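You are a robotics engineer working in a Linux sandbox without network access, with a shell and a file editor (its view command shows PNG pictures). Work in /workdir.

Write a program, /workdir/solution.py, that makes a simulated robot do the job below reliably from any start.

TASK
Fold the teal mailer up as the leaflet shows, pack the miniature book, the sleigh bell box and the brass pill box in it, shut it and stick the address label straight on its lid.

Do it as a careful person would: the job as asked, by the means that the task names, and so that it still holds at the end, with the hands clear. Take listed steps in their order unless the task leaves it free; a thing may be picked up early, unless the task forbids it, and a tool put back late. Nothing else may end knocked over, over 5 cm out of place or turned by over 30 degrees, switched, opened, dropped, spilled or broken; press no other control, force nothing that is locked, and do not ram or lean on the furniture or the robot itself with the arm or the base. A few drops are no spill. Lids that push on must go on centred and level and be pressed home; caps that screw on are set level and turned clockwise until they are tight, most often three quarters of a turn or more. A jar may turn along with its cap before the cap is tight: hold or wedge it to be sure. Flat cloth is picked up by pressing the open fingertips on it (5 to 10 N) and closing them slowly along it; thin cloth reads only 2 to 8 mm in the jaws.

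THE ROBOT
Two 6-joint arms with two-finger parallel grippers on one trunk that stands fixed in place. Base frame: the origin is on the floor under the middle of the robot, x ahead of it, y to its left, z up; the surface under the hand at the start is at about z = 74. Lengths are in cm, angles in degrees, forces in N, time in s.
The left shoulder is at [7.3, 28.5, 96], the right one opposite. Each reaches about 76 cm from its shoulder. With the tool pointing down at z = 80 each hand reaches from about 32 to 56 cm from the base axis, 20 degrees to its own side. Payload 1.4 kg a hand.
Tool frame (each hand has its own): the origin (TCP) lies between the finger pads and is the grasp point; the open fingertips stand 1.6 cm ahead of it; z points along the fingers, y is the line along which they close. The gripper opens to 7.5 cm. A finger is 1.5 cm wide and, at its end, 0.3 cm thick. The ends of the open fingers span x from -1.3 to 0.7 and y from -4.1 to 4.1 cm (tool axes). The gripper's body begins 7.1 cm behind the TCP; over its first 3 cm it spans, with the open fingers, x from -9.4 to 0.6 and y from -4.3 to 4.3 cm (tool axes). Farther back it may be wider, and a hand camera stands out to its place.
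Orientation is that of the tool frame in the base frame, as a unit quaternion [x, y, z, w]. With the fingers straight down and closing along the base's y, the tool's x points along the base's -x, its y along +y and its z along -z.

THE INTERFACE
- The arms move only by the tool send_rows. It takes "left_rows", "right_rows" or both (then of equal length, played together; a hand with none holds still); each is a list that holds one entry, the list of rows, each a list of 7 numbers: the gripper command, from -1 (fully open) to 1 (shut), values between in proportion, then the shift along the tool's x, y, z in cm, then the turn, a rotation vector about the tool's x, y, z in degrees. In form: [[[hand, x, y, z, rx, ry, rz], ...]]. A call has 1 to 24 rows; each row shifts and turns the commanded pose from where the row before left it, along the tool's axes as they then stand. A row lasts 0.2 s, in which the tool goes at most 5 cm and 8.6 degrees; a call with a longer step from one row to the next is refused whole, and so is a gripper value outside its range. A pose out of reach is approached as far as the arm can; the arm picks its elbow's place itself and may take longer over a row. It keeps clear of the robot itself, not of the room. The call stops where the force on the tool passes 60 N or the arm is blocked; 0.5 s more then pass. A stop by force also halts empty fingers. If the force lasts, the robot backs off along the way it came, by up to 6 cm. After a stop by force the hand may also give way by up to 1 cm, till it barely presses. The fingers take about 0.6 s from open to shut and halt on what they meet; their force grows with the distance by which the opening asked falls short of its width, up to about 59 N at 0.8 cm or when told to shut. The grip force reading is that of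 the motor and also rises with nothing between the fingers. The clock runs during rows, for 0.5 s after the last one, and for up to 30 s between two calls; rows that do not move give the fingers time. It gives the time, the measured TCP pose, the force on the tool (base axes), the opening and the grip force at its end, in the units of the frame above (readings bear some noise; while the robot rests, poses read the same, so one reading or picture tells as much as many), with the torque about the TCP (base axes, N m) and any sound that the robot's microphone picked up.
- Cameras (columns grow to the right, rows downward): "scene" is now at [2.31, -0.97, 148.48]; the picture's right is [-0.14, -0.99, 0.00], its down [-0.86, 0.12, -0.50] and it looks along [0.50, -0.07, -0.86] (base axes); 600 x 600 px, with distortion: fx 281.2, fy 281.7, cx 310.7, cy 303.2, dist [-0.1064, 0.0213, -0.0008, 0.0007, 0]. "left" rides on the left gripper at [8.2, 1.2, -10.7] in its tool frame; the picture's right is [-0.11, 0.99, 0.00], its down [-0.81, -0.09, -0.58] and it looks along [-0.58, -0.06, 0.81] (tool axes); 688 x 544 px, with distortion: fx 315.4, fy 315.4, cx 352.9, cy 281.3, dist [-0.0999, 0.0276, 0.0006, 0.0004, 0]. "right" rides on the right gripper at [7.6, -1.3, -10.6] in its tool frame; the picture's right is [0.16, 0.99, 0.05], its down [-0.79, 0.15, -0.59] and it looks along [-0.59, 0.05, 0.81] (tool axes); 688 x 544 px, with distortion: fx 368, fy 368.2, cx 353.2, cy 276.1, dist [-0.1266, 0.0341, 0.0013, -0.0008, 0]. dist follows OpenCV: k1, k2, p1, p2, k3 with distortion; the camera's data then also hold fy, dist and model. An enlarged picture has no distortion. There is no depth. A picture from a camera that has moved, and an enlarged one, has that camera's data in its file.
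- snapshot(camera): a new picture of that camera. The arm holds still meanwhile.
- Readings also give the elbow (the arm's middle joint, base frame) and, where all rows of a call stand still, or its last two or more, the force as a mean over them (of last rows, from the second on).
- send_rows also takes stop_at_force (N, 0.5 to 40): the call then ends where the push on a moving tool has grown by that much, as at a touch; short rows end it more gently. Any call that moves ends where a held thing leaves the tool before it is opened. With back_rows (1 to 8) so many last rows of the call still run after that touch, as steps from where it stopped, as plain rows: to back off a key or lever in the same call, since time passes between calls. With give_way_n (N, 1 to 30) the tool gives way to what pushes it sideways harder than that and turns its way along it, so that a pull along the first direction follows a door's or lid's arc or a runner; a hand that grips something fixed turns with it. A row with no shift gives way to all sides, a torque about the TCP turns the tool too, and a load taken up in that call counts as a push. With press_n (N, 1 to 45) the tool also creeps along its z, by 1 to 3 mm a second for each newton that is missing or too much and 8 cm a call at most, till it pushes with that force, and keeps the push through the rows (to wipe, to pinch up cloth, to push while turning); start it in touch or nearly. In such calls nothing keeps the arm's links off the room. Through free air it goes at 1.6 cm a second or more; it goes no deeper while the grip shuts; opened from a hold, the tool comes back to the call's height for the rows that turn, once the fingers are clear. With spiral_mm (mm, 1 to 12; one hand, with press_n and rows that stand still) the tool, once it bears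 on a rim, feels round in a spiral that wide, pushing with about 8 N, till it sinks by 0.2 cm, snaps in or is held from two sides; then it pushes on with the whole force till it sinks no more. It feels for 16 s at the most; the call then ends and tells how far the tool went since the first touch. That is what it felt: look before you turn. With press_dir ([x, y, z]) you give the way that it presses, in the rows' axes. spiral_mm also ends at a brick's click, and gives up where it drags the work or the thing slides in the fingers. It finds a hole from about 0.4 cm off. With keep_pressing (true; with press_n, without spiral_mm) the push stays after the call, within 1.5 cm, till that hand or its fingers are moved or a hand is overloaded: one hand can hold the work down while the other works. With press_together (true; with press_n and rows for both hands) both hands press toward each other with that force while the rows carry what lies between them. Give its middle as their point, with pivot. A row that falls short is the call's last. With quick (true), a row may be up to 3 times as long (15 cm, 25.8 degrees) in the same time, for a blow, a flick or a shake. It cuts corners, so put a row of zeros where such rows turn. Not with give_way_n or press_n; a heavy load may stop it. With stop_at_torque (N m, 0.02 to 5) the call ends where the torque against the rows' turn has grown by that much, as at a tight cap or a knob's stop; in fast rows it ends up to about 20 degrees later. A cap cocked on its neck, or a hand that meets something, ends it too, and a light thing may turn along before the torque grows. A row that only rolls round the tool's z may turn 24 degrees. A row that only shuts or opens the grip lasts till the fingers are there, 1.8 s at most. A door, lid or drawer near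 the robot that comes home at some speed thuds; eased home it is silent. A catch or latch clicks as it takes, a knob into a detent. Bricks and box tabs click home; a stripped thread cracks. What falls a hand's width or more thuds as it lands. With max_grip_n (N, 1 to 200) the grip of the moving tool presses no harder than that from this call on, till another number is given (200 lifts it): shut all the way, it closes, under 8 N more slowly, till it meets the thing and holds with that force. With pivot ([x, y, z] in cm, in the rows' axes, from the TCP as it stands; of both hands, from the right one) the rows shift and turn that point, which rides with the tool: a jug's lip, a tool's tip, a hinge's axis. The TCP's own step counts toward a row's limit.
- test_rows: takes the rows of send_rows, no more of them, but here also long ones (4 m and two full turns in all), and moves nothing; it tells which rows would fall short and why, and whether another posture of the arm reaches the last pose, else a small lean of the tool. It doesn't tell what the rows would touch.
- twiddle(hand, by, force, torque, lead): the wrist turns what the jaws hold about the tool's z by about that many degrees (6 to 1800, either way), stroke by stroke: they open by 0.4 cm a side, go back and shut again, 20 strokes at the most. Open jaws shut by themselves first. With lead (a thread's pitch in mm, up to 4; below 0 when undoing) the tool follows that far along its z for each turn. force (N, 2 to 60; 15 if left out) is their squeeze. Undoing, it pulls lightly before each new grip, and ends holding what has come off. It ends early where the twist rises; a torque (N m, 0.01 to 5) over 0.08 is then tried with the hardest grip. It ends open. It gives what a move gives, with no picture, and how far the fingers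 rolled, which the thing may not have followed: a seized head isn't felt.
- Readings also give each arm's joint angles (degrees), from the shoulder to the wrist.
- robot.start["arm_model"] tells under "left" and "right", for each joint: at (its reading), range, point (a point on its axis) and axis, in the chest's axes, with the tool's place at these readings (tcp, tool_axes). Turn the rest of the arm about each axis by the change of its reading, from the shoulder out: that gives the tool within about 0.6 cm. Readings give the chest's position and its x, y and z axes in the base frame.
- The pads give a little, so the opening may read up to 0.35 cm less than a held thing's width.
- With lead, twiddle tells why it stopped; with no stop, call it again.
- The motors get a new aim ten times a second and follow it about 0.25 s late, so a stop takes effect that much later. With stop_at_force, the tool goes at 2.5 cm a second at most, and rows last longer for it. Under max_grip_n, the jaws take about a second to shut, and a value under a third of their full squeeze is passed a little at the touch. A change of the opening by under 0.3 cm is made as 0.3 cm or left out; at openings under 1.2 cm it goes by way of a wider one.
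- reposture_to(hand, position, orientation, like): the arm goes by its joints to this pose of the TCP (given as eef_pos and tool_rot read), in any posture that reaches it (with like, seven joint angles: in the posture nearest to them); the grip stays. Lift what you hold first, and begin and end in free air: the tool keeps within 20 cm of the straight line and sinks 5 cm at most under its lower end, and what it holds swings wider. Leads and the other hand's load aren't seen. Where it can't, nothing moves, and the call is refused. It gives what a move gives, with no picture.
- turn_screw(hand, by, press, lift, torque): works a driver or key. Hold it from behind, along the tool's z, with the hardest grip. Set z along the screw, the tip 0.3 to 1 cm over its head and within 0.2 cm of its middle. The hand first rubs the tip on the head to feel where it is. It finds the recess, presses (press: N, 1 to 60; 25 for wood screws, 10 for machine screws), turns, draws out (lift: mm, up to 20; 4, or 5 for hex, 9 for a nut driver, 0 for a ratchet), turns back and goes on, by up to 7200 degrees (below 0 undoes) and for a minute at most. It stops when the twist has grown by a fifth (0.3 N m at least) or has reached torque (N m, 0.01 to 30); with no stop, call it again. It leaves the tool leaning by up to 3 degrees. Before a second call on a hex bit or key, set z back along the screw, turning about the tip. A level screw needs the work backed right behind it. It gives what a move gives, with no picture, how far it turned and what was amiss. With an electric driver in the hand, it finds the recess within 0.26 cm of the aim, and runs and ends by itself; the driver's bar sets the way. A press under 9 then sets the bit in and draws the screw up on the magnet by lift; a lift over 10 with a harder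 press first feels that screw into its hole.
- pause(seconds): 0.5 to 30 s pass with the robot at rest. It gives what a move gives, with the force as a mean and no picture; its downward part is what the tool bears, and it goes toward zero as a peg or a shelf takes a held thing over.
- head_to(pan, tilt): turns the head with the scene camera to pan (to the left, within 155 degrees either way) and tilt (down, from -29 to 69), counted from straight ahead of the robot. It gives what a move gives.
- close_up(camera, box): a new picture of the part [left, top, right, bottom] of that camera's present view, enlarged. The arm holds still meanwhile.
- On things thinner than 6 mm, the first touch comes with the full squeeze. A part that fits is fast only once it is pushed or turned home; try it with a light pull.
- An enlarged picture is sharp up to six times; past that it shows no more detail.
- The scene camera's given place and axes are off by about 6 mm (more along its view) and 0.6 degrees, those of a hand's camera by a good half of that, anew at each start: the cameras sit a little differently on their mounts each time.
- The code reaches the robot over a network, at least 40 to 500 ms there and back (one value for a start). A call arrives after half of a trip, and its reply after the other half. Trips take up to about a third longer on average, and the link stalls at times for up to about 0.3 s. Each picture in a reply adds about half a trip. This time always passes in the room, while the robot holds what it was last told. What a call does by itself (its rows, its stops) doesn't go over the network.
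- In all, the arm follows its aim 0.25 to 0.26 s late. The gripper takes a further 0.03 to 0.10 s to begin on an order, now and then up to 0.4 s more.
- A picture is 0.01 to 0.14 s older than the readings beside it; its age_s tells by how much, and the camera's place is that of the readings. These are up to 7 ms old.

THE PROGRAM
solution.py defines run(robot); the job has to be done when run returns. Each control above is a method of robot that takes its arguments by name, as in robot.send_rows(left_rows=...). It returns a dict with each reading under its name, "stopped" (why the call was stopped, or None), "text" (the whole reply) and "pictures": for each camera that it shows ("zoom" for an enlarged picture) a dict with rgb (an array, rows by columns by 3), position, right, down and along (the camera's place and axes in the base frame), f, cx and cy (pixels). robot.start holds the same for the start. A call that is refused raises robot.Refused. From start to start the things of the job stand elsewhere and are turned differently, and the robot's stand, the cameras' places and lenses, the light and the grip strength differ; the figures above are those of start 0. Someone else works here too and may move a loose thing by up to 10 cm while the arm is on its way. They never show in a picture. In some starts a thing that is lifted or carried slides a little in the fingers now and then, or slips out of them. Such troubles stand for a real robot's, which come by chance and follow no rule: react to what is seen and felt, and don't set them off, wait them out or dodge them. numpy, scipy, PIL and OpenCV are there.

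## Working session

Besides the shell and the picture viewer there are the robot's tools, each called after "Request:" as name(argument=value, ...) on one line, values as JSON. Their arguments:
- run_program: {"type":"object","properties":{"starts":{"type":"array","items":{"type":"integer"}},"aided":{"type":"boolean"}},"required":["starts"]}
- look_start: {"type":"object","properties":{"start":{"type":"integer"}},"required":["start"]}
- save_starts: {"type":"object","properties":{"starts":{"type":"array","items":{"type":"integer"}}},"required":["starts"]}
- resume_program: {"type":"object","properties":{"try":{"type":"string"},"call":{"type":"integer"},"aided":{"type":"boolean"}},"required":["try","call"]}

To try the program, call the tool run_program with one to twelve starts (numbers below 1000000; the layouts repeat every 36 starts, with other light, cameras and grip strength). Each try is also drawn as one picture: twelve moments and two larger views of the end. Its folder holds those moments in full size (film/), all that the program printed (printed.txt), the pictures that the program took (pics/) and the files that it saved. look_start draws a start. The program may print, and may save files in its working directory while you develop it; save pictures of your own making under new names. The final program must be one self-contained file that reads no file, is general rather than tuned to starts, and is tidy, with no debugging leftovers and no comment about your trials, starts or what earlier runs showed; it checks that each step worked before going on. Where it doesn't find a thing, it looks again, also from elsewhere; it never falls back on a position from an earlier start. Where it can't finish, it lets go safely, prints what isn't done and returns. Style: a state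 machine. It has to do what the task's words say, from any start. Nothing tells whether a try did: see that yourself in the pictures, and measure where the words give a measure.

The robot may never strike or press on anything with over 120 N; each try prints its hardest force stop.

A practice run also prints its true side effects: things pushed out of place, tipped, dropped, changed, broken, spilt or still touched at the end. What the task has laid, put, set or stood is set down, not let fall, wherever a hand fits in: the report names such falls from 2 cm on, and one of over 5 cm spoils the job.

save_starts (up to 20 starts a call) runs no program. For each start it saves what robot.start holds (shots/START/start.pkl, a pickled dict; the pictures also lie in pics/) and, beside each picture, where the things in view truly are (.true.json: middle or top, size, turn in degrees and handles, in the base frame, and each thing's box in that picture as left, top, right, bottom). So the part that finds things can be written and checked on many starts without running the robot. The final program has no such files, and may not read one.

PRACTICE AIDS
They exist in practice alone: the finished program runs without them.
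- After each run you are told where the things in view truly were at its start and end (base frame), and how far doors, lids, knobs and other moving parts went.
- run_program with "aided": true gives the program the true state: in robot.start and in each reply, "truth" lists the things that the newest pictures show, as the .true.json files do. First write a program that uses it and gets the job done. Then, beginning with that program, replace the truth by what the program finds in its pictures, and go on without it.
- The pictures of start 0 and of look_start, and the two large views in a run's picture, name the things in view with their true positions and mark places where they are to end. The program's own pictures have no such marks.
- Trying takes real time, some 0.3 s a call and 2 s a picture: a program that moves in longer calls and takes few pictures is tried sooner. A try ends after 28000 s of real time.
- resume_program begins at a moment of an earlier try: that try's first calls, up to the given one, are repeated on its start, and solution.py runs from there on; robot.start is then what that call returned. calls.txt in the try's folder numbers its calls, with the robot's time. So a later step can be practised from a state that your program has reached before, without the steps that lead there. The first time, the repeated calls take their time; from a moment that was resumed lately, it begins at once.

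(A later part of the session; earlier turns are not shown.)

```bash
cd /workdir && cat src/f_job.py src/g_0hand.py
```

```text
def hand(lean=(0, 0), heading=0.0):
    """Fingers down with the gripper's bulge toward the heading, the top leaning by degrees toward (x, y)."""
    return turn([-lean[1], lean[0], 0], 1.0) @ turn(Z, heading) @ DOWN


def tip_at(point, R, spot=TIP):
    """The tool pose that puts a spot of the hand at a point."""
    return pose(R, point - R @ spot)


def polar(size, degrees):
    return size * np.array([math.cos(math.radians(degrees)), math.sin(math.radians(degrees))])


def backed(station, distance):
    """A station drawn back along the fingers."""
    return Station(station.pose @ pose(p=-distance * Z), station.opening)


def raised(station, height):
    return Station(pose(p=height * Z) @ station.pose, station.opening)


TABLE = block((-200, 200), (-200, 200), (-10, 0))
# Where a hand looks at the blank from: shift from its middle, lean and heading, as for the right hand.
VIEWS = (((0, 0, 14), (-10, -5), 20), ((-6, -6, 10), (0, 0), -20), ((-9, -10, 8), (-20, -20), -50),
         ((6, -10, 7), (-5, 10), 0), ((12, 0, 12), (-25, -10), 30), ((3, 7, 6), (-10, -25), 60),
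         ((-5, 6, 10), (10, -20), 95), ((-12, 0, 6), (-25, 0), 120), ((-6, -8, 6), (15, -10), 80),
         ((-10, -3, 7), (0, -35), 10))


class Bench:
    """What the robot knows of its work, and the moves and looks that all steps share."""

    def __init__(self, robot):
        self.rig = Rig(robot)
        self.arms = self.rig.arms
        self.scene = self.mailer = self.label = None
        self.table, self.fixtures, self.attempt = 74.0, {}, 0

    def obstacles(self, arm=None):
        """The table, the mailer, what stands around it and, for an arm, the other arm's gripper."""
        boxes = [(pose(p=self.table * Z), TABLE), *self.fixtures.values()]
        if self.mailer:
            boxes += zip(self.mailer.places(), OUTLINES)
        if arm:
            other = self.arms[-arm.side]
            boxes += [(other.aim, block((-10, 1.5), (-5.5, 5.5), (-21, -4))),
                      (other.aim, other.camera_at + block((-8, 3), (-3, 3), (-3, 3)))]
        return Boxes(boxes)

    def swing(self, goals, speed=18.0):
        """Brings hands to their stations or plain poses through free air."""
        ways = {}
        for arm, goal in goals.items():
            T, grip, _ = goal if isinstance(goal, Station) else Station(goal)
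            grip = arm.grip if grip is None else grip
            end, spare = arm.joints_for(arm.within_reach(T))
            if spare < 0.5:
                raise Trouble(f"the {arm.name} hand cannot reach its station (joints {end.round()})")
            ways[arm] = [Station(arm.at(q), grip, np.zeros(3)) for q in arm.way(end, grip, self.obstacles(arm), speed)]
        rows = max(map(len, ways.values()))
        self.rig.follow({arm: way + way[-1:] * (rows - len(way)) for arm, way in ways.items()}, {})

    def rest(self, *arms):
        """Takes hands up and aside, out of the head's view."""
        self.swing({arm: pose(hand((-15, 10 * arm.side)), (28, -47 * arm.side, 103)) for arm in arms})
        for arm in arms:
            if arm.adrift:
                log('anchor', arm.name, arm.reading[:3, 3])
                self.rig.anchor(arm)
                log('anchored', arm.reading[:3, 3])

    def overview(self):
        """An enlarged picture of the mailer from the head."""
        pixels = self.scene.project(np.vstack([*map(apply, self.mailer.places(), OUTLINES)]))
        middle, half = (pixels.min(0) + pixels.max(0)) / 2, np.ptp(pixels, axis=0).max() / 2 + 18
        return self.rig.picture(box=np.clip([*middle - half, *middle + half], 0, len(self.scene.rgb)))

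    def look(self, ranges=(), slide=1.5, arms=()):
        """Measures the mailer's place and angles anew; ranges bound the creases that may have moved."""
        T, angles, results = self.mailer.T, self.mailer.angles, []
        for lost in (False, True):
            self.mailer.T, self.mailer.angles = T, dict(angles)
            if lost:
                search_mailer(self.mailer, self.rig.picture(), 16, range(-48, 49, 8))
            pictures = [self.overview(), *map(self.rig.picture, arms)]
            expected, matched = track_mailer(self.mailer, pictures, slide, dict(ranges))
            log('LOOK', self.mailer.T[:2, 3].round(1), round(rotvec(self.mailer.T)[2], 1), fmt({k: self.mailer.angles[k] for k in ranges}, -1), f'{matched.sum()}/{expected.sum():.0f}', *[f'{nm(n)}:{b}/{a:.0f}' for n, a, b in zip(NAMES, expected, matched) if n in ranges and b < .5 * a], '| true', truth_text())
            results.append((matched.sum() - 0.2 * expected.sum(), self.mailer.T, self.mailer.angles))
            if matched.sum() >= 0.45 * expected.sum():
                return
        merit, self.mailer.T, self.mailer.angles = max(results, key=lambda result: result[0])
        if merit < 0:
            self.mailer.T, self.mailer.angles = T, angles
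            raise Trouble("the mailer is lost from sight")

    def turn_head(self, pan, tilt):
        self.rig.take(self.rig.robot.head_to(pan=pan, tilt=tilt))
        self.scene = self.rig.picture()

    def find_blank(self):
        """Finds the flat blank, and by its known shape the table's height and the head camera's aim."""
        self.rest(*self.arms.values())
        self.turn_head(*((0, 62), (20, 55), (-20, 55))[self.attempt % 3])
        mailer = Mailer(pose(p=(42, 0, self.table)))
        if search_mailer(mailer, self.scene, 32, range(0, 360, 8)) < 0.45:
            return False
        self.mailer = mailer
        view = self.overview()
        given = view.T
        expected, matched, _ = fit_mailer(mailer, [view], 3.0, {}, [(1.5, 0.7)], (2.5, 1.5, 0.8, 0.4, 0.2))
        shift = pose(p=given[:3, 3] - view.T[:3, 3])
        mailer.T = shift @ mailer.T
        log('blank', mailer.T[:3, 3], rotvec(mailer.T)[2], matched.sum(), expected.sum(), truth_text())
        if matched.sum() < 0.4 * expected.sum():
            return False
        self.table, self.rig.scene_mount = mailer.T[2, 3], inv(given) @ shift @ view.T
        return True

    def find_label(self, picture):
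        """Finds the label on its feeder in a picture from the head."""
        rough, _ = match_label(picture, pose(p=(42, 28, self.table + FEEDER_HIGH)), 36, 0.4, range(-180, 1, 10))
        self.label, match = match_label(picture, rough, 2, 0.2, [*map(sum, product(range(0, 360, 90), range(-9, 10, 3)))])
        self.fixtures["feeder"] = self.label, np.vstack([FEEDER, LABEL])
        log('label', self.label[:3, 3], rotvec(self.label)[2], match, true_of('address label'))
        return match > 0.33

    def survey(self):
        """Finds what stands around the blank: the label's feeder, the tray and the open carton."""
        if self.attempt:
            self.turn_head(*((12, 58), (-12, 58), (0, 52))[self.attempt % 3])
            self.look()
        self.scene = picture = self.rig.picture()
        brown = coloured(picture, BROWN)
        tops = [find_thing(picture, thing, pose(p=(42, -30, self.table + 2)), 34, 0.25) for thing in THINGS]
        middles = [found[0][:2, 3] for found in tops if found]
        if len(middles) < 2:
            return False
        near, matches = pose(p=(*np.mean(middles, 0), self.table)), []
        for tray in (0.94 * TRAY, TRAY, 1.07 * TRAY):
            solids = [(1.0, tray), (0.0, tray * [0.84, 0.9, 0] + 0.6 * Z)]
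            T, match = match_sketch(picture, brown, solids, near, 5, 0.3, range(0, 180, 5))
            matches.append((match, (T, tray * [1, 1, 2])))
        self.fixtures["tray"] = max(matches, key=lambda found: found[0])[1]
        T, match = match_sketch(picture, brown, [(1.0, CARTON)], pose(p=(64, 34, self.table)), 24, 0.6, range(0, 180, 15))
        if match > 0.45:
            self.fixtures["carton"] = T, CARTON
        log({k: (T[:2, 3].round(1), round(rotvec(T)[2])) for k, (T, _) in self.fixtures.items()}, match, true_of('order tray'))
        return self.find_label(picture)

    def calibrate(self, s):
        """Looks at the blank from many poses with one hand and fits that arm's errors."""
        arm, pictures, place = self.arms[s], [], self.mailer.T
        arm.sightings, arm.errors, arm.camera_at = [], 0 * arm.errors, arm.given_mount[:3, 3]
        arm.aim, obstacles = arm.pose(), self.obstacles()
        for shift, lean, heading in VIEWS:
            middle = apply(place, (0, 5, 0)) + np.multiply(shift, (1, s, 1))
            views = [arm.within_reach(pose(hand(np.multiply(lean, (1, s)), s * heading * share), middle + extra), TIP, 6, 50)
                     for extra in (0, 4 * X, 5 * Z, 9 * X, 5 * (X + Z + s * Y), 14 * X) for share in (1, 0.6)]
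            self.swing({arm: Station(max(views, key=lambda T: min(arm.room(T, obstacles), 3)), OPEN)})
            self.rig.wait()
            pictures.append(self.rig.picture(arm))
            reaches = (4.0, 3.0, 2.0) * (len(arm.sightings) < 2) + (1.5, 0.8, 0.4, 0.2, 0.2)
            expected, matched, spread = fit_mailer(self.mailer, pictures[-1:], 0.0, {}, [(2.0, 5.0)], reaches)
            log(arm.name, int(expected.sum()), matched.sum(), 'miss', pictures[-1].T[:3, 3] - (arm.pose() @ arm.mount())[:3, 3])
            if matched.sum() > max(80, 0.4 * expected.sum()):
                arm.sightings.append((arm.kinematics.solve(arm.reading)[0], arm.play(), pictures[-1].T, spread[3:, 3:]))
                arm.calibrate()
                arm.aim = arm.pose()
        for _ in range(3):
            arm.camera_at = sight_fingertips(arm, pictures)
            arm.calibrate()
        log(len(arm.sightings), 'camera', arm.camera_at - arm.given_mount[:3, 3], 'zeros', arm.errors[:6].round(1))
        self.rest(arm)
        self.look()
        return len(arm.sightings) >= 6 and apart(place, self.mailer.T)[0] < 0.4


def sided(side, outward, back, heading=90.0):
    """A hand's orientation in the mailer's frame, given for the right hand and mirrored for the left."""
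    return hand((side * outward, back), 90 + side * (heading - 90))


def pointing(wrist, bulge):
    """The orientation with the wrist in one direction from the fingertips and the bulge toward another."""
    z = -unit(wrist)
    x = -unit(bulge - z * (z @ bulge))
    return np.c_[x, np.cross(z, x), z]


def fingertip(R, toward, opening):
    """The inner corner of the finger that lies farther along a direction."""
    return TIP + np.sign(R[:, 1] @ toward) * opening / 2 * Y


class Crease:
    """Places and directions about one panel's crease, in the mailer's frame."""

    def __init__(self, name, angles, along):
        parent, point, outward, _ = PANELS[name]
        place = folded(angles)[parent]
        self.centre = apply(place, np.array([*point, CARD / 2]) + along * np.abs(np.cross(outward, Z)))
        self.flat, self.up = place[:3, :3] @ outward, place[:3, 2]

    def out(self, angle):
        return polar(1, angle) @ [self.flat, self.up]

    def at(self, angle, radius, lift=0.0):
        return self.centre + radius * self.out(angle) + lift * self.out(angle + 90)


# Free space that the hands need beside the mailer, as balls (x, y, z, radius) in its frame.
ROOM_FOR_EARS = [(-24, y, 7, 4) for y in (-14, -6, 6)] + [(-23, 14, 7, 3), (-29, 12, 14, 3)]
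ROOM_FOR_FLAP = [(26, y, 1, 1.2) for y in (-2, 2)] + [(32, y, 7, 3) for y in (-12, -6, 0, 8)]
ROOM_FOR_PACKING = [(19, y, 1, 3) for y in (-6, 0, 6, 12)]
ROOM_FOR_LID = [(-27, y, 12.5, 3) for y in (2, 8, 14)] + [(-16, y, 3, 3) for y in (-6, 0, 6)]


class Handling(Bench):
    """Ways to hold the mailer, to move it about and to get under its flat panels."""

    def station(self, point, R, opening=None, push=(0, 0, 0), spot=TIP):
        """A station that is given in the mailer's frame."""
        return Station(self.mailer.T @ tip_at(point, R, spot), opening, self.mailer.T[:3, :3] @ push)

    def pin(self, arm, point, R, opening=0.0, force=26.0):
        """Presses the mailer onto the table with a hand's fingertips."""
        point = np.array([*point, CARD][:3])
        for _ in range(3):
            place = self.mailer.T
            self.swing({arm: self.station(point + 6 * Z - 4 * R[:, 2], R, opening)})
            self.look(slide=1.0)
            if apart(place, self.mailer.T)[0] < 1.5:
                break
        self.rig.move({arm: [self.station(point + 1.5 * Z, R)]})
        self.rig.move({arm: [self.station(point, R), self.station(point - 0.025 * force * Z, R, push=-force * Z)]}, 4)

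    def withdraw(self, *sides):
        """Takes hands to rest one after the other, first lifting one that pins the mailer."""
        for arm in map(self.arms.get, sides):
            if arm.push[2] < 0:
                self.rig.move({arm: [pose(p=shift) @ arm.aim for shift in (0.6 * Z, 2 * Z, 7 * Z - 4 * arm.aim[:3, 2])]})
            self.rest(arm)

    def work(self, arm, stations, speed):
        """Moves one hand while the other, which pins the mailer, leans against most of its push."""
        other = self.arms[-arm.side]
        braces = [Station(other.aim, None, np.r_[-0.6 * np.asarray(push)[:2], other.push[2]]) for _, _, push in stations]
        self.rig.move({arm: stations, other: braces}, speed)

    def pry(self, arm, crease, length, leaning, force, angle):
        """Lifts a flat panel by the friction of a finger pad on its edge; leaning gives the hand's orientation."""
        low = crease.centre * [1, 1, 0] - 0.1 * Z

        def edge(out, up, inward=0.0, down=0.0):
            return self.station(low + out * crease.flat + up * Z, R, 3.0, -inward * crease.flat - down * Z, spot)

        def lifted(a, out, share):
            push = share * thrust * (min(0.4, 0.08 + 0.025 * a) * crease.out(a + 90) - crease.out(a))
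            return self.station(crease.at(a, out, -0.05), R, 3.0, push, spot)

        for lean, thrust in ((0, force), (4, 1.2 * force), (-3, 0.9 * force)):
            R = leaning(lean)
            spot, radius = fingertip(R, crease.flat, 3.0), length - 0.03 * thrust
            self.swing({arm: edge(length + 1.0, 4.0)})
            self.work(arm, [edge(length + 0.7, 0.4), edge(length + 0.6, 0, 0, 1)], 3)
            self.feel('down', arm)
            self.work(arm, [edge(length, 0, 1, 1), edge(length - 0.1, 0, 3, 2),
                            *(edge(radius, 0, thrust, down) for down in np.linspace(1.5 + 0.15 * thrust, 0, 8))], 3)
            self.feel('pushed', arm)
            self.work(arm, [lifted(a, radius, 1) for a in (2, *np.linspace(5, angle, 5))], 0.8)
            held = -arm.pushing() @ self.mailer.T[:3, :3] @ crease.out(angle) > 0.6 * thrust
            self.peek(f'pry {held}', arm)
            self.work(arm, [lifted(0.6 * angle, length, 0.3), lifted(0.6 * angle, length + 1.5, 0)], 3)
            if held:
                return
            self.look(slide=1.0)
        raise Trouble("a panel does not come up from the table")

    def clearance(self, room):
        """A function that tells for a place by how much the mailer and the room beside it run into things."""
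        places = np.array([*folded(self.mailer.angles).values()])
        rim = [(*apply(places[k], point), 1.2) for point, k in zip(RIM[::5], RIM_PANEL[::5])]
        balls = np.array([ball for ball in rim if math.hypot(*ball[:2]) > 10] + list(room))
        pillars = [(Boxes([(frame, np.vstack([corners + 99 * Z, corners - 99 * Z]))]),
                    apply(frame, corners)[:, 2].max() - self.table) for frame, corners in self.fixtures.values()]

        def crowding(T):
            overlap = np.max([np.minimum(balls[:, 3] - pillar.gaps(apply(T, balls[:, :3])), 4 * (top + balls[:, 3] - balls[:, 2]))
                              for pillar, top in pillars], axis=0)
            return sum(part.max(initial=0) ** 2 for part in (overlap[balls[:, 0] > 0], overlap[balls[:, 0] <= 0]))

        return crowding

    def best_place(self, ideal, room, yaws=(0,)):
        """The place near an ideal one that leaves the most room."""
        crowding = self.clearance(room)

        def shifted(x, y, yaw):
            return twist([x, y, 0, 0, 0, yaw], ideal[:3, 3]) @ ideal

        return shifted(*min(product(range(-1, 4), range(-20, 23), yaws),
                            key=lambda move: crowding(shifted(*move)) + np.square(np.divide(move, (3, 18, 6))).sum()))

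    def drag(self, goal, across, height=CARD, force=6.0):
        """Slides the mailer to a place with both hands' fingertips pressed on it, either side of its middle."""
        start = self.mailer.T
        slide, spin = (goal - start)[:3, 3], math.radians(rotvec(inv(start) @ goal)[2])
        friction = 0.3 * force / (math.hypot(*slide, 11 * spin) + 0.1)

        def on(arm, share, lift, down=0.0, pull=0.0):
            T = between(start, goal, share)
            lever = arm.side * T[:3, :3] @ across
            push = pull * friction * (slide + 11 ** 2 * spin * np.cross(Z, lever) / (lever @ lever)) - down * Z
            return Station(tip_at(T[:3, 3] + lever + (height + lift) * Z, turns[arm]), 0.0, push)

        def merit(arm, R):
            turns[arm] = R
            return min(1.5, *(arm.room(on(arm, share, lift).pose, obstacles[share]) for share in (0, 1) for lift in (0, 7)))

        def both(steps, speed):
            self.rig.move({arm: [on(arm, *step) for step in steps] for arm in turns}, speed)

        turns, obstacles = {}, {}
        for share, self.mailer.T in ((1, goal), (0, start)):
            obstacles[share] = self.obstacles()
        for s, arm in self.arms.items():
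            turns[arm] = max((turn(Z, -90) @ sided(s, *option) for option in
                              ((14, -27), (25, -15, 150), (25, -4, 165), (25, 8, 150), (20, 18, 120))), key=partial(merit, arm))
        self.swing({arm: on(arm, 0, 8) for arm in turns})
        both([(0, 1.2)], 10)
        both([(0, 0), (0, -0.25, force)], 5)
        both([(t, -0.25, force, 1) for t in np.linspace(0, 1, 7)], 5)
        self.feel('drag', *turns)
        for _ in range(2):
            short = {arm: (apply(arm.aim, TIP) - apply(arm.pose(), TIP)) * [1, 1, 0] for arm in turns}
            self.rig.move({arm: [Station(arm.aim, 0.0, arm.push + 1.6 * np.clip(short[arm], -1, 1))] * 3 for arm in turns})
        both([(1, -0.25, force), (1, 1)], 3)
        both([(1, 8)], 12)
        self.mailer.T = goal
        self.rest(*turns)
        self.look(slide=3)

    def work_place(self, nearest, span, room):
        """A place nearby, within a span from right to left if it can be, where the mailer faces the robot."""
        self.look()
        x, y = np.clip(apply(self.mailer.T, 5 * Y)[:2] - (5, 0), (nearest, span[0]), (42, span[1]))
        goal = self.best_place(pose(turn(Z, -90), (x, y, self.table)), room, range(-9, 10, 3))
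        log('goal', goal[:2, 3], rotvec(goal)[2])
        return goal

    def lies_at(self, goal, slack=1.0):
        return np.divide(apart(self.mailer.T, goal), (1.3, 3.5)).max() < slack

    def place_blank(self):
        """Turns the blank to face the robot, stroke by stroke, and slides it to where it has room."""
        goal, slack = self.work_place(39, (-3, 5), ROOM_FOR_EARS + ROOM_FOR_FLAP), 1.0
        for _ in range(8):
            if self.lies_at(goal, slack):
                return True
            step, askew = goal, apart(self.mailer.T, goal)[1]
            if askew > 40:
                middle = pose(p=5 * Y)
                step = self.best_place(between(self.mailer.T @ middle, goal @ middle, 1 / math.ceil(askew / 40)) @ inv(middle), [])
            elif self.lies_at(goal, 4):
                slack += 0.5
            self.drag(step, between(self.mailer.T, step, 0.5)[:3, :3].T @ (-8 * Y))
        return False
```

```bash
cd /workdir && cat src/g_fold.py src/h_pack.py
```

```text
class Folding(Handling):
    """The steps that turn the blank into an open box."""

    def raise_front(self):
        arm, crease, R = self.rig.right, Crease("front", {}, 2.5), hand((20, -16), 180)

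        def on(a, radius, push=0.0):
            return self.station(crease.at(a, radius, -0.3 * (a > 5)), R, 0.0, push * crease.out(max(a + 90, 135)))

        self.look({"front": (0, 100)})
        self.pin(self.rig.left, (1, 4.5), hand((-40, -3), 75))
        if self.mailer.angles["front"] < 14:
            self.pry(arm, crease, 6.24, lambda lean: hand((15, -6 - lean), 180), 10, 32)
        else:
            self.swing({arm: on(25, 9.0)})
        self.work(arm, [on(15, 8.5), on(1, 7.2), on(1, 6.3)], 4)
        self.work(arm, [on(12, 5.9, 4), on(22, 5.7, 6), *(on(a, 5.4, 6.5) for a in (35, 50, 70)),
                        *(on(a, 5.2, 5 + self.attempt) for a in (90, 105, 120, 130, 141))], 3)
        self.peek('over', arm)
        self.rig.wait(15)
        self.work(arm, [on(a, 5.0) for a in range(140, 59, -20)] + [backed(on(60, 5.0), 5)], 6)
        self.withdraw(1, -1)
        self.look({"front": (0, 110)})
        return self.mailer.angles["front"] > 68

    def lift_wing(self):
        """Bends the lid's right wing up a little, so that the fingers can take hold of it."""
        arm, wing = self.rig.right, ("wing", 1)
        self.look({"back": (0, 100), wing: (-10, 60)})
        if self.mailer.angles["back"] < 10:
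            self.pin(self.rig.left, (-5, 17), hand((-25, -28), 75))
            self.pry(arm, Crease(wing, {}, 18.3), 5.33, lambda lean: turn(Y, 8 + lean) @ hand((0, -28), 90), 7, 45)
            self.rig.move({arm: [pose(p=4 * Z) @ arm.aim]})
            self.withdraw(-1)
            self.look({wing: (0, 60)}, arms=[arm])
        return max(self.mailer.angles["back"] + 5, self.mailer.angles[wing]) > 15

    def on_wing(self, back, depth=2.3, opening=0.0, push=0.0):
        """The right hand's station on the lid's wing, by which it turns the back wall like a page."""
        wing, skew = (np.interp(back, (0, 30, 60, 90, 115, 140), row) for row in ((29, 22, 14, 10, -2, -16), (-15, -12, -2, 10, 17, 22)))
        places = folded({"back": back, "lid": 3 * push, ("wing", 1): wing})
        R = places["wing", 1][:3, :3] @ pointing(turn(Z, skew) @ X, Y)
        point, push = apply(places["wing", 1], (14.05 - depth, 18.6, CARD / 2)), push * places["lid"][:3, 2]
        return max((self.station(point, turn(Z, -swerve) @ R, opening, push) for swerve in range(0, 25, 3)),
                   key=lambda station: min(self.rig.right.joints_for(station.pose)[1], 8))

    def raise_back(self):
        arm, back = self.rig.right, max(self.mailer.angles["back"], 0)
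        R = turn(X, back) @ turn(Y, -np.interp(back, (0, 60), (30, 12))) @ pointing(turn(Z, np.interp(back, (20, 90), (-15, 10))) @ X, Y)
        edge = Crease(("wing", 1), self.mailer.angles, 18.1).at(self.mailer.angles["wing", 1], 5.33, -0.55 - 0.8 * (back > 10))

        def near(depth, opening):
            return self.station(edge + depth * R[:, 2], R, opening, spot=fingertip(R, turn(X, back) @ -Z, opening))

        self.pin(self.rig.left, (-4, -1), hand((-25, -22), 85))
        self.swing({arm: near(-3, 3.0)})
        self.work(arm, [near(-1, 3.0), near(2.2, 3.0)], 3)
        self.rig.move({arm: [near(2.2, 1.2), *[self.on_wing(back)] * 6]}, 2, max_grip_n=18)
        self.peek('pinched', arm)
        if arm.opening < 0.1:
            raise Trouble("the fingers miss the lid's wing")
        self.work(arm, [self.on_wing(max(angle, back), push=2.6) for angle in (8, 20, 30, 45, 60, 78)], 5)
        self.peek(78, arm)
        self.work(arm, [self.on_wing(60, push=1), self.on_wing(max(42, back))], 5)
        self.mailer.angles.update({"back": max(42, back), ("wing", 1): 19})
        self.withdraw(-1)
        self.pin(self.rig.left, (-21.8, -0.6), hand((-17, 0), 0), OPEN, 30)
        self.work(arm, [self.on_wing(max(angle, back), push=2.3) for angle in (55, 70, 85, 100, 115, 128, 139)], 5)
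        self.peek(139, arm)
        self.rig.wait(12)
        self.work(arm, [self.on_wing(angle) for angle in (130, 115, 100, 85)], 6)
        self.rig.move({arm: [self.on_wing(85, opening=2.5)] * 4 + [self.on_wing(85, -3, 2.5)]}, 6, max_grip_n=200)
        self.mailer.angles["back"] = 78
        self.withdraw(1, -1)
        self.look({"front": (50, 110), "back": (0, 110), ("wing", 1): (-20, 40)}, 3)
        return self.mailer.angles["back"] > 64

    def push_ear(self, ear, over):
        """Swings an ear to an angle, holds it there and lets it spring back."""
        (kind, s), arm, start = ear, self.arms[ear[1]], self.mailer.angles[ear]
        front = kind == "front ear"
        crease = Crease(ear, self.mailer.angles, -7.0 if front else 7.0)
        leans = ((40, -12, 98), (55, -8, 120)) if front else ((42, 5, 93), (50, -33, 53))

        def on(angle, gap=0.0, force=0.0, radius=4.3):
            R = sided(s, *(np.interp(angle, (0, 160), pair) for pair in zip(*leans)))
            return self.station(crease.at(angle, radius, -0.6 - gap), R, 0.0, force * crease.out(angle + 90))

        self.swing({arm: raised(on(start, 1.0, radius=8), 3)})
        self.work(arm, [on(start, 1.0), on(start)], 6)
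        self.work(arm, [on(angle, force=1.5) for angle in np.linspace(start + 12, over, 8)], 4)
        self.rig.wait(5)
        self.work(arm, [on(angle) for angle in np.linspace(over - 15, 70, 4)] + [backed(on(70), 7)], 7)

    def fold_ears(self, s):
        ears = {("front ear", s): 152, ("back ear", s): 162}
        self.pin(self.arms[-s], (-2.5 * s, -1), sided(-s, 0, -25), 5.0)
        for ear, over in ears.items():
            if self.mailer.angles[ear] < 80:
                self.push_ear(ear, over)
                self.mailer.angles[ear] = 92
        self.withdraw(s, -s)
        self.look({"front": (50, 100), "back": (50, 100), **dict.fromkeys(ears, (0, 130))})
        return all(self.mailer.angles[ear] >= 80 for ear in ears)

    def behind_flap(self, s, angle, radius=10.3, force=0.0):
        """The shut fingertips' station on a circle about a side flap's lowest crease."""
        crease, R = Crease(("outer", s), {}, -0.3), sided(s, np.interp(angle, (20, 110), (38, 20)), -22)
        return self.station(crease.at(angle, radius), R, 0.0, force * crease.out(angle + 90))

    def look_at_side(self, s):
        self.look({("outer", s): (0, 92), ("top", s): (0, 100), ("inner", s): (0, 110)})

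    def lift_flap(self, s):
        """Pries up a side flap's outer half and gets the fingertips under it, while the other hand pins."""
        arm, on, angles = self.arms[s], partial(self.behind_flap, s), self.mailer.angles
        if 2 * angles["outer", s] + angles["top", s] + angles["inner", s] < 20:
            self.pry(arm, Crease(("top", s), {}, 0), 6.67, lambda lean: sided(s, 10 + lean, -2), 5, 55)
        else:
            self.swing({arm: on(20, 16.5)})
        self.work(arm, [on(15, 15.5), on(2, 14.2), on(2.5, 11.8), on(10, 10.5, 1.5)], 5)
        self.work(arm, [on(angle, force=1.5) for angle in (20, 35, 50)], 4)

    def press_ears(self, s):
        """Stands the front and back walls upright by pressing down on the two ears of one side."""
        arm, ears = self.arms[s], [("front ear", s), ("back ear", s)]
        start = {name: self.mailer.angles[name] for name in ("front", "back")}

        def spots(share, along):
            places = folded({**self.mailer.angles, **{name: a + share * (87 - a) for name, a in start.items()}})
            x, y = np.array([12.42, 11.76]) + along * np.array([2.48, -1.36])
            return [apply(places[ear], (s * x, way * y, CARD / 2)) for ear, way in zip(ears, (-1, 1))]

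        along = next(t for t in np.arange(0.3, 1, 0.02) if np.linalg.norm(np.subtract(*spots(0, t))) < 7.6)

        def on(share, lift=0.0, force=0.0):
            near, far = spots(share, along)
            R = sided(s, 18, 0, 180)
            R = turn(np.cross(Y, unit(far - near)), 57.3) @ R
            return self.station((near + far) / 2 + (lift - 0.025 * force) * Z, R, np.linalg.norm(far - near) - 0.25, -force * Z)

        self.swing({arm: on(0, 7)})
        self.rig.move({arm: [on(0, 1.0)]})
        self.rig.move({arm: [on(0), *(on(share, 0, 9 + 5 * share) for share in np.linspace(0, 1, 8))]}, 2)
        self.peek('pressed', arm)
        self.look({"front": (60, 100), "back": (60, 100)}, arms=self.arms.values())
        if not all(80 < self.mailer.angles[name] < 95 for name in start):
            raise Trouble("the front and back walls do not stand upright")

    def roll_side(self, s):
        """Stands a side wall up and rolls its inner half over the ears, while the other hand holds the mailer."""
        arm, self.rig.clicks = self.arms[s], 0

        def rolling(angle, lean, gap=9.0, force=2.5):
            top = min(angle * 0.6, 90)
            roll = Crease(("inner", s), {("outer", s): 89, ("top", s): top}, -0.3)
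            point, R = roll.at(angle - top, np.interp(angle, (120, 160), (4.6, 5.0)), -0.15), sided(s, lean, -25)
            opening = min(OPEN, (HALF_LONG + CARD / 2 + gap - s * point[0]) / math.cos(math.radians(lean)))
            return self.station(point, R, opening, force * roll.out(angle - top + 90) * [angle < 90, 1, 1], fingertip(R, -s * X, opening))

        def gathering(angle, force=0.0):
            crease, R = Crease(("outer", s), {}, -0.3), sided(s, np.interp(angle, (40, 89), (45, 18)), -25)
            return self.station(crease.at(angle, 5.0, -0.2), R, OPEN, force * crease.out(angle + 90), fingertip(R, s * X, OPEN))

        def pinching(opening, lean, down=0.0):
            R = sided(s, -lean, -25)
            return self.station((9.0 * s, -0.3, 2.2), R, opening, 0.1 * lean * s * X - down * Z, fingertip(R, -s * X, max(opening, 1.2)))

        if self.curled(s):
            start = self.mailer.angles["outer", s]
            self.swing({arm: raised(gathering(start - 25), 7)})
            self.work(arm, [gathering(start - 25), gathering(start - 5)], 6)
            self.work(arm, [gathering(angle, 2.5) for angle in np.linspace(start + 5, 89, 4)], 3)
        else:
            self.work(arm, [self.behind_flap(s, angle, force=force) for angle, force in ((60, 0), (80, 0.7), (95, 1), (108, 1.2))], 4)
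            self.work(arm, [rolling(62, 15, force=1.5)], 1.5)
            self.work(arm, [rolling(75, 14), rolling(95, 12)], 3)
        self.peek('rolling', arm)
        self.work(arm, [rolling(105, 10, 0), rolling(120, 7, 0), rolling(135, 4, 0.1), rolling(150, 1, 0.2),
                        *[rolling(162, 0, 0.3, 1.5)] * 3], 2)
        for force in (24, 36, 50):
            self.rig.move({arm: [pinching(0.0, 3)] * 8}, 1, max_grip_n=force)
            self.peek('squeezed', arm)
            if arm.opening < 1.3:
                break
        else:
            raise Trouble("a side wall does not roll over")
        self.mailer.angles.update({"front": 89, "back": 90, ("outer", s): 90, ("top", s): 90, ("inner", s): 90,
                                   ("front ear", s): 90, ("back ear", s): 90})
        self.withdraw(-s)
        self.rig.move({arm: [pinching(0.0, 6, 7)] * 6 + [pinching(0.0, 9, 7)] * 6}, 2)
        self.rig.move({arm: [pinching(1.4, 9, 7)] * 3}, 2)
        self.rig.move({arm: [pinching(1.7, 9, 4)] * 2 + [pinching(2.2, 8), self.on_wall(s, 5.0, 2.0), self.on_wall(s, 5.0, 9)]}, 5, max_grip_n=200)
        self.withdraw(s)

    def curled(self, s):
        return self.mailer.angles["top", s] + self.mailer.angles["inner", s] > 70

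    def first_side(self):
        arm = self.rig.right
        self.look({(ear, s): (70, 120) for ear in ("front ear", "back ear") for s in (-1, 1)})
        self.look_at_side(1)
        if not self.curled(1):
            self.pin(self.rig.left, (-2, -0.5), sided(-1, 20, -25))
            self.lift_flap(1)
            self.work(arm, [self.behind_flap(1, angle, force=1.5) for angle in (65, 80, 95)], 4)
            self.work(arm, [self.behind_flap(1, angle) for angle in (80, 60, 40)], 8)
            self.withdraw(-1)
        self.look({"front": (50, 100), "back": (50, 100), ("outer", 1): (0, 90), ("top", 1): (0, 100)})
        self.press_ears(-1)
        self.roll_side(1)
        return self.seat(1)

    def second_side(self):
        self.look_at_side(-1)
        self.pin(self.rig.right, (4, -0.5), sided(1, 7, -23))
        if not self.curled(-1):
            self.lift_flap(-1)
        self.roll_side(-1)
        return self.seat(-1)

    def seat(self, s):
        """Presses a rolled wall down so that its tabs go through the floor; tells whether they hold."""
        def top(along, z, force=0):
            return self.station((s * 9.25, along, z), sided(s, -3, -20, 180), 0.0, -force * Z)

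        self.look()
        self.swing({self.arms[s]: top(-0.3, 12)})
        self.rig.move({self.arms[s]: [top(-0.3, 7.4)]})
        self.rig.move({self.arms[s]: [top(-0.3, 6.5, 10)] * 3 + [top(-0.3, 6.1, 22)] * 5}, 2)
        self.rig.move({self.arms[s]: [top(-0.3, 6.7), top(-0.3, 11)]})
        self.withdraw(s)
        self.look_at_side(s)
        log('clicks', self.rig.clicks)
        angles = self.mailer.angles
        if self.rig.clicks < 2 and (angles["outer", s] < 82 or angles["top", s] + angles["inner", s] < 170):
            return False
        angles.update({("outer", s): 90, ("top", s): 93, ("inner", s): 86})
        return True

    def on_wall(self, s, opening, height=3.0):
        """A hand's station astride the finished wall of its side."""
        return self.station((s * EAR_X, -0.3, height), sided(s, 0, -25), opening)

    def slide_box(self, span, room):
        """Takes the box by its right wall and slides it, facing the robot, to where it has room."""
        arm, goal = self.rig.right, self.work_place(40.5, span, room)
        if not self.lies_at(goal, 1.2):
            self.swing({arm: self.on_wall(1, 5.0, 11)})
            self.rig.move({arm: [self.on_wall(1, 5.0)]}, 6)
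            self.rig.move({arm: [self.on_wall(1, 0.0)] * 8}, max_grip_n=22)
            self.mailer.T = goal
            self.rig.move({arm: [self.on_wall(1, 0.0)] * 4}, 5)
            self.rig.move({arm: [self.on_wall(1, 5.0)] * 5 + [self.on_wall(1, 5.0, 11)]}, max_grip_n=200)
            self.withdraw(1)
            self.look()
        return self.lies_at(goal, 2)


IN_VIEW = np.array([2.0, 0.0, 8.0])
PADS = TIP - 0.8 * Z


class Packing(Folding):
    """Packs the things in a row: the pill box in the middle, the others on either side of it."""

    pill_radius = 2.3

    def spot(self, thing):
        """Where the head sees a thing's top, in the box or on the table."""
        top = pose(p=(0, 0, thing.high + 0.5))
        for pan, tilt, middle in ((0, 62, -30), (-15, 55, -35), (0, 62, 10)):
            found = (find_thing(self.overview(), thing, self.mailer.T @ top, 10, 0.15)
                     or find_thing(self.rig.picture(), thing, pose(p=(44, middle, self.table)) @ top, 34, 0.25))
            if found:
                log('at', thing.name, apply(inv(self.mailer.T), found[0][:3, 3])[:2])
                return found[0]
            self.turn_head(pan, tilt)
        raise Trouble(f"the {thing.name} is not to be seen")

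    def inspect(self, thing, top):
        """A thing's pose and width as the right hand's camera sees it from above."""
        arm = self.rig.right
        obstacles, sight = self.obstacles(arm), unit(IN_VIEW - arm.camera_at)
        for _ in range(3):
            views = [arm.within_reach(top @ tip_at(0, turn(Z, heading) @ hand((20, 0)), IN_VIEW), IN_VIEW, 10, 60)
                     for heading in (0, 180, 30, 210, -30, 150, 60, 240, -60, 120, 90, -90)]
            view = max(views, key=lambda T: min(arm.room(T, obstacles), 3) - round(10 * T[2, :3] @ sight, 1))
            self.swing({arm: Station(view, OPEN)})
            self.rig.wait()
            found = find_thing(self.rig.picture(arm), thing, top, 15, 0.08)
            if not found:
                break
            log(thing.name, found[0][:2, 3], rotvec(found[0])[2], found[1], true_of(thing.name))
            if apart(top, found[0])[0] < 3:
                return found
            top = found[0]
        raise Trouble(f"the {thing.name} does not show in the hand's camera")

    def pick(self, thing, top):
        """Grips a thing across its width and lifts it; gives the lean of the hand that holds it."""
        arm, row = self.rig.right, None
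        if thing is PILL_BOX:
            row = self.mailer.T[:3, 1] if self.boxed(top) else (self.spot(BOOK) - self.spot(BELL_BOX))[:3, 3]
        top, width = self.inspect(thing, top)
        if thing is PILL_BOX:
            top, width = pose(pointing(Z, row) @ DOWN, top[:3, 3]), 5.0
        obstacles = self.obstacles(arm)

        def grasp(heading, lean, tilt, lift=0.0):
            R = top[:3, :3] @ turn(Z, heading) @ turn(X, tilt) @ hand((-lean, 0))
            return tip_at((*top[:2, 3], self.table + 1.4 + lift), R, PADS)

        def merit(option):
            room = min(2.5, *(arm.room(grasp(*option, lift), obstacles) for lift in (0, 4)))
            return room + 0.01 * option[1] - 0.08 * abs(option[2]) - 0.001 * apart(arm.aim, grasp(*option))[1]

        option = max(product((0, 180), (28, 20, 10, 0, -10), (0, -5, 5, -10, 10)), key=merit)
        at = partial(grasp, *option)
        self.swing({arm: Station(at(4), min(width + 1.6, OPEN))})
        self.rig.move({arm: [at(1), Station(at(-0.2), None, -1.5 * Z)]}, 3)
        lift = (arm.pose() - at(0))[2, 3]
        self.peek(f'down {option} {merit(option):.1f} {lift:.2f}', arm)
        if lift < 1.2:
            self.rig.move({arm: [at(lift), *[Station(at(lift + 0.1), 0.0)] * 7]}, max_grip_n=10)
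        self.rig.move({arm: [at(4)]}, 4)
        if not 3.3 < arm.opening < width + 1:
            raise Trouble(f"the {thing.name} is not in the fingers")
        return option[1]

    def stow(self, thing, side, lean):
        """Carries the held thing into the box and sets it on the floor, in the middle or to one side."""
        arm, width = self.rig.right, self.rig.right.opening + 0.1
        depth, back = (0.9, 35) if side else (-1.6, 26)
        droop = 0.55 * thing.long * abs(math.sin(math.radians(back - lean)))
        if not side:
            self.pill_radius = width / 2

        def at(out, lift, tilt=14, opening=None, force=0.0, nearer=0.0):
            point = (side * (self.pill_radius + width / 2 + out), depth - nearer, CARD + 0.9 + 0.04 * tilt * abs(side) + lift)
            return self.station(point, turn(Y, -side * tilt) @ sided(1, 0, -back), opening, -force * Z, PADS)

        if not self.boxed(arm.aim):
            beside = self.station((17, -1, 5.5 + droop), sided(1, 0, -back), spot=PADS)
            self.swing({arm: beside}, 10)
            self.rig.move({arm: [raised(beside, 4)]})
        self.rig.move({arm: [at(0.6, HIGH + 1.5 + droop, nearer=1.0)]})
        self.peek('over', arm)
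        if arm.opening < 3:
            raise Trouble(f"the {thing.name} slipped from the fingers")
        self.rig.move({arm: [at(0.6, 4 + droop), at(0.6, 1 + droop), at(0.6, 0, force=2), at(0, 0, 8, force=1.5)]}, 3)
        self.peek('set', arm)
        self.rig.move({arm: [at(0, 0, 8, width + 0.6)] * 4 + [at(0, 2.5, 8), at(-0.5, HIGH + 1.5, 8, nearer=0.5),
                             at(-0.5, HIGH + 4, 8, nearer=depth + 3)]}, 4, max_grip_n=200)

    def boxed(self, T, across=9.0, depth=6.0):
        return (np.abs(apply(inv(self.mailer.T), T[:3, 3])[:2]) < (across, depth)).all()

    def pack(self, thing, side):
        limits = (7, 4.5) if self.attempt > 2 else (5.9, 2) if side else (1.2, 3.4)
        self.look()
        top = self.spot(thing)
        if not self.boxed(top, *limits):
            self.stow(thing, side, self.pick(thing, top))
            self.withdraw(1)
            self.look()
            top = self.spot(thing)
        return self.boxed(top, *limits)
```

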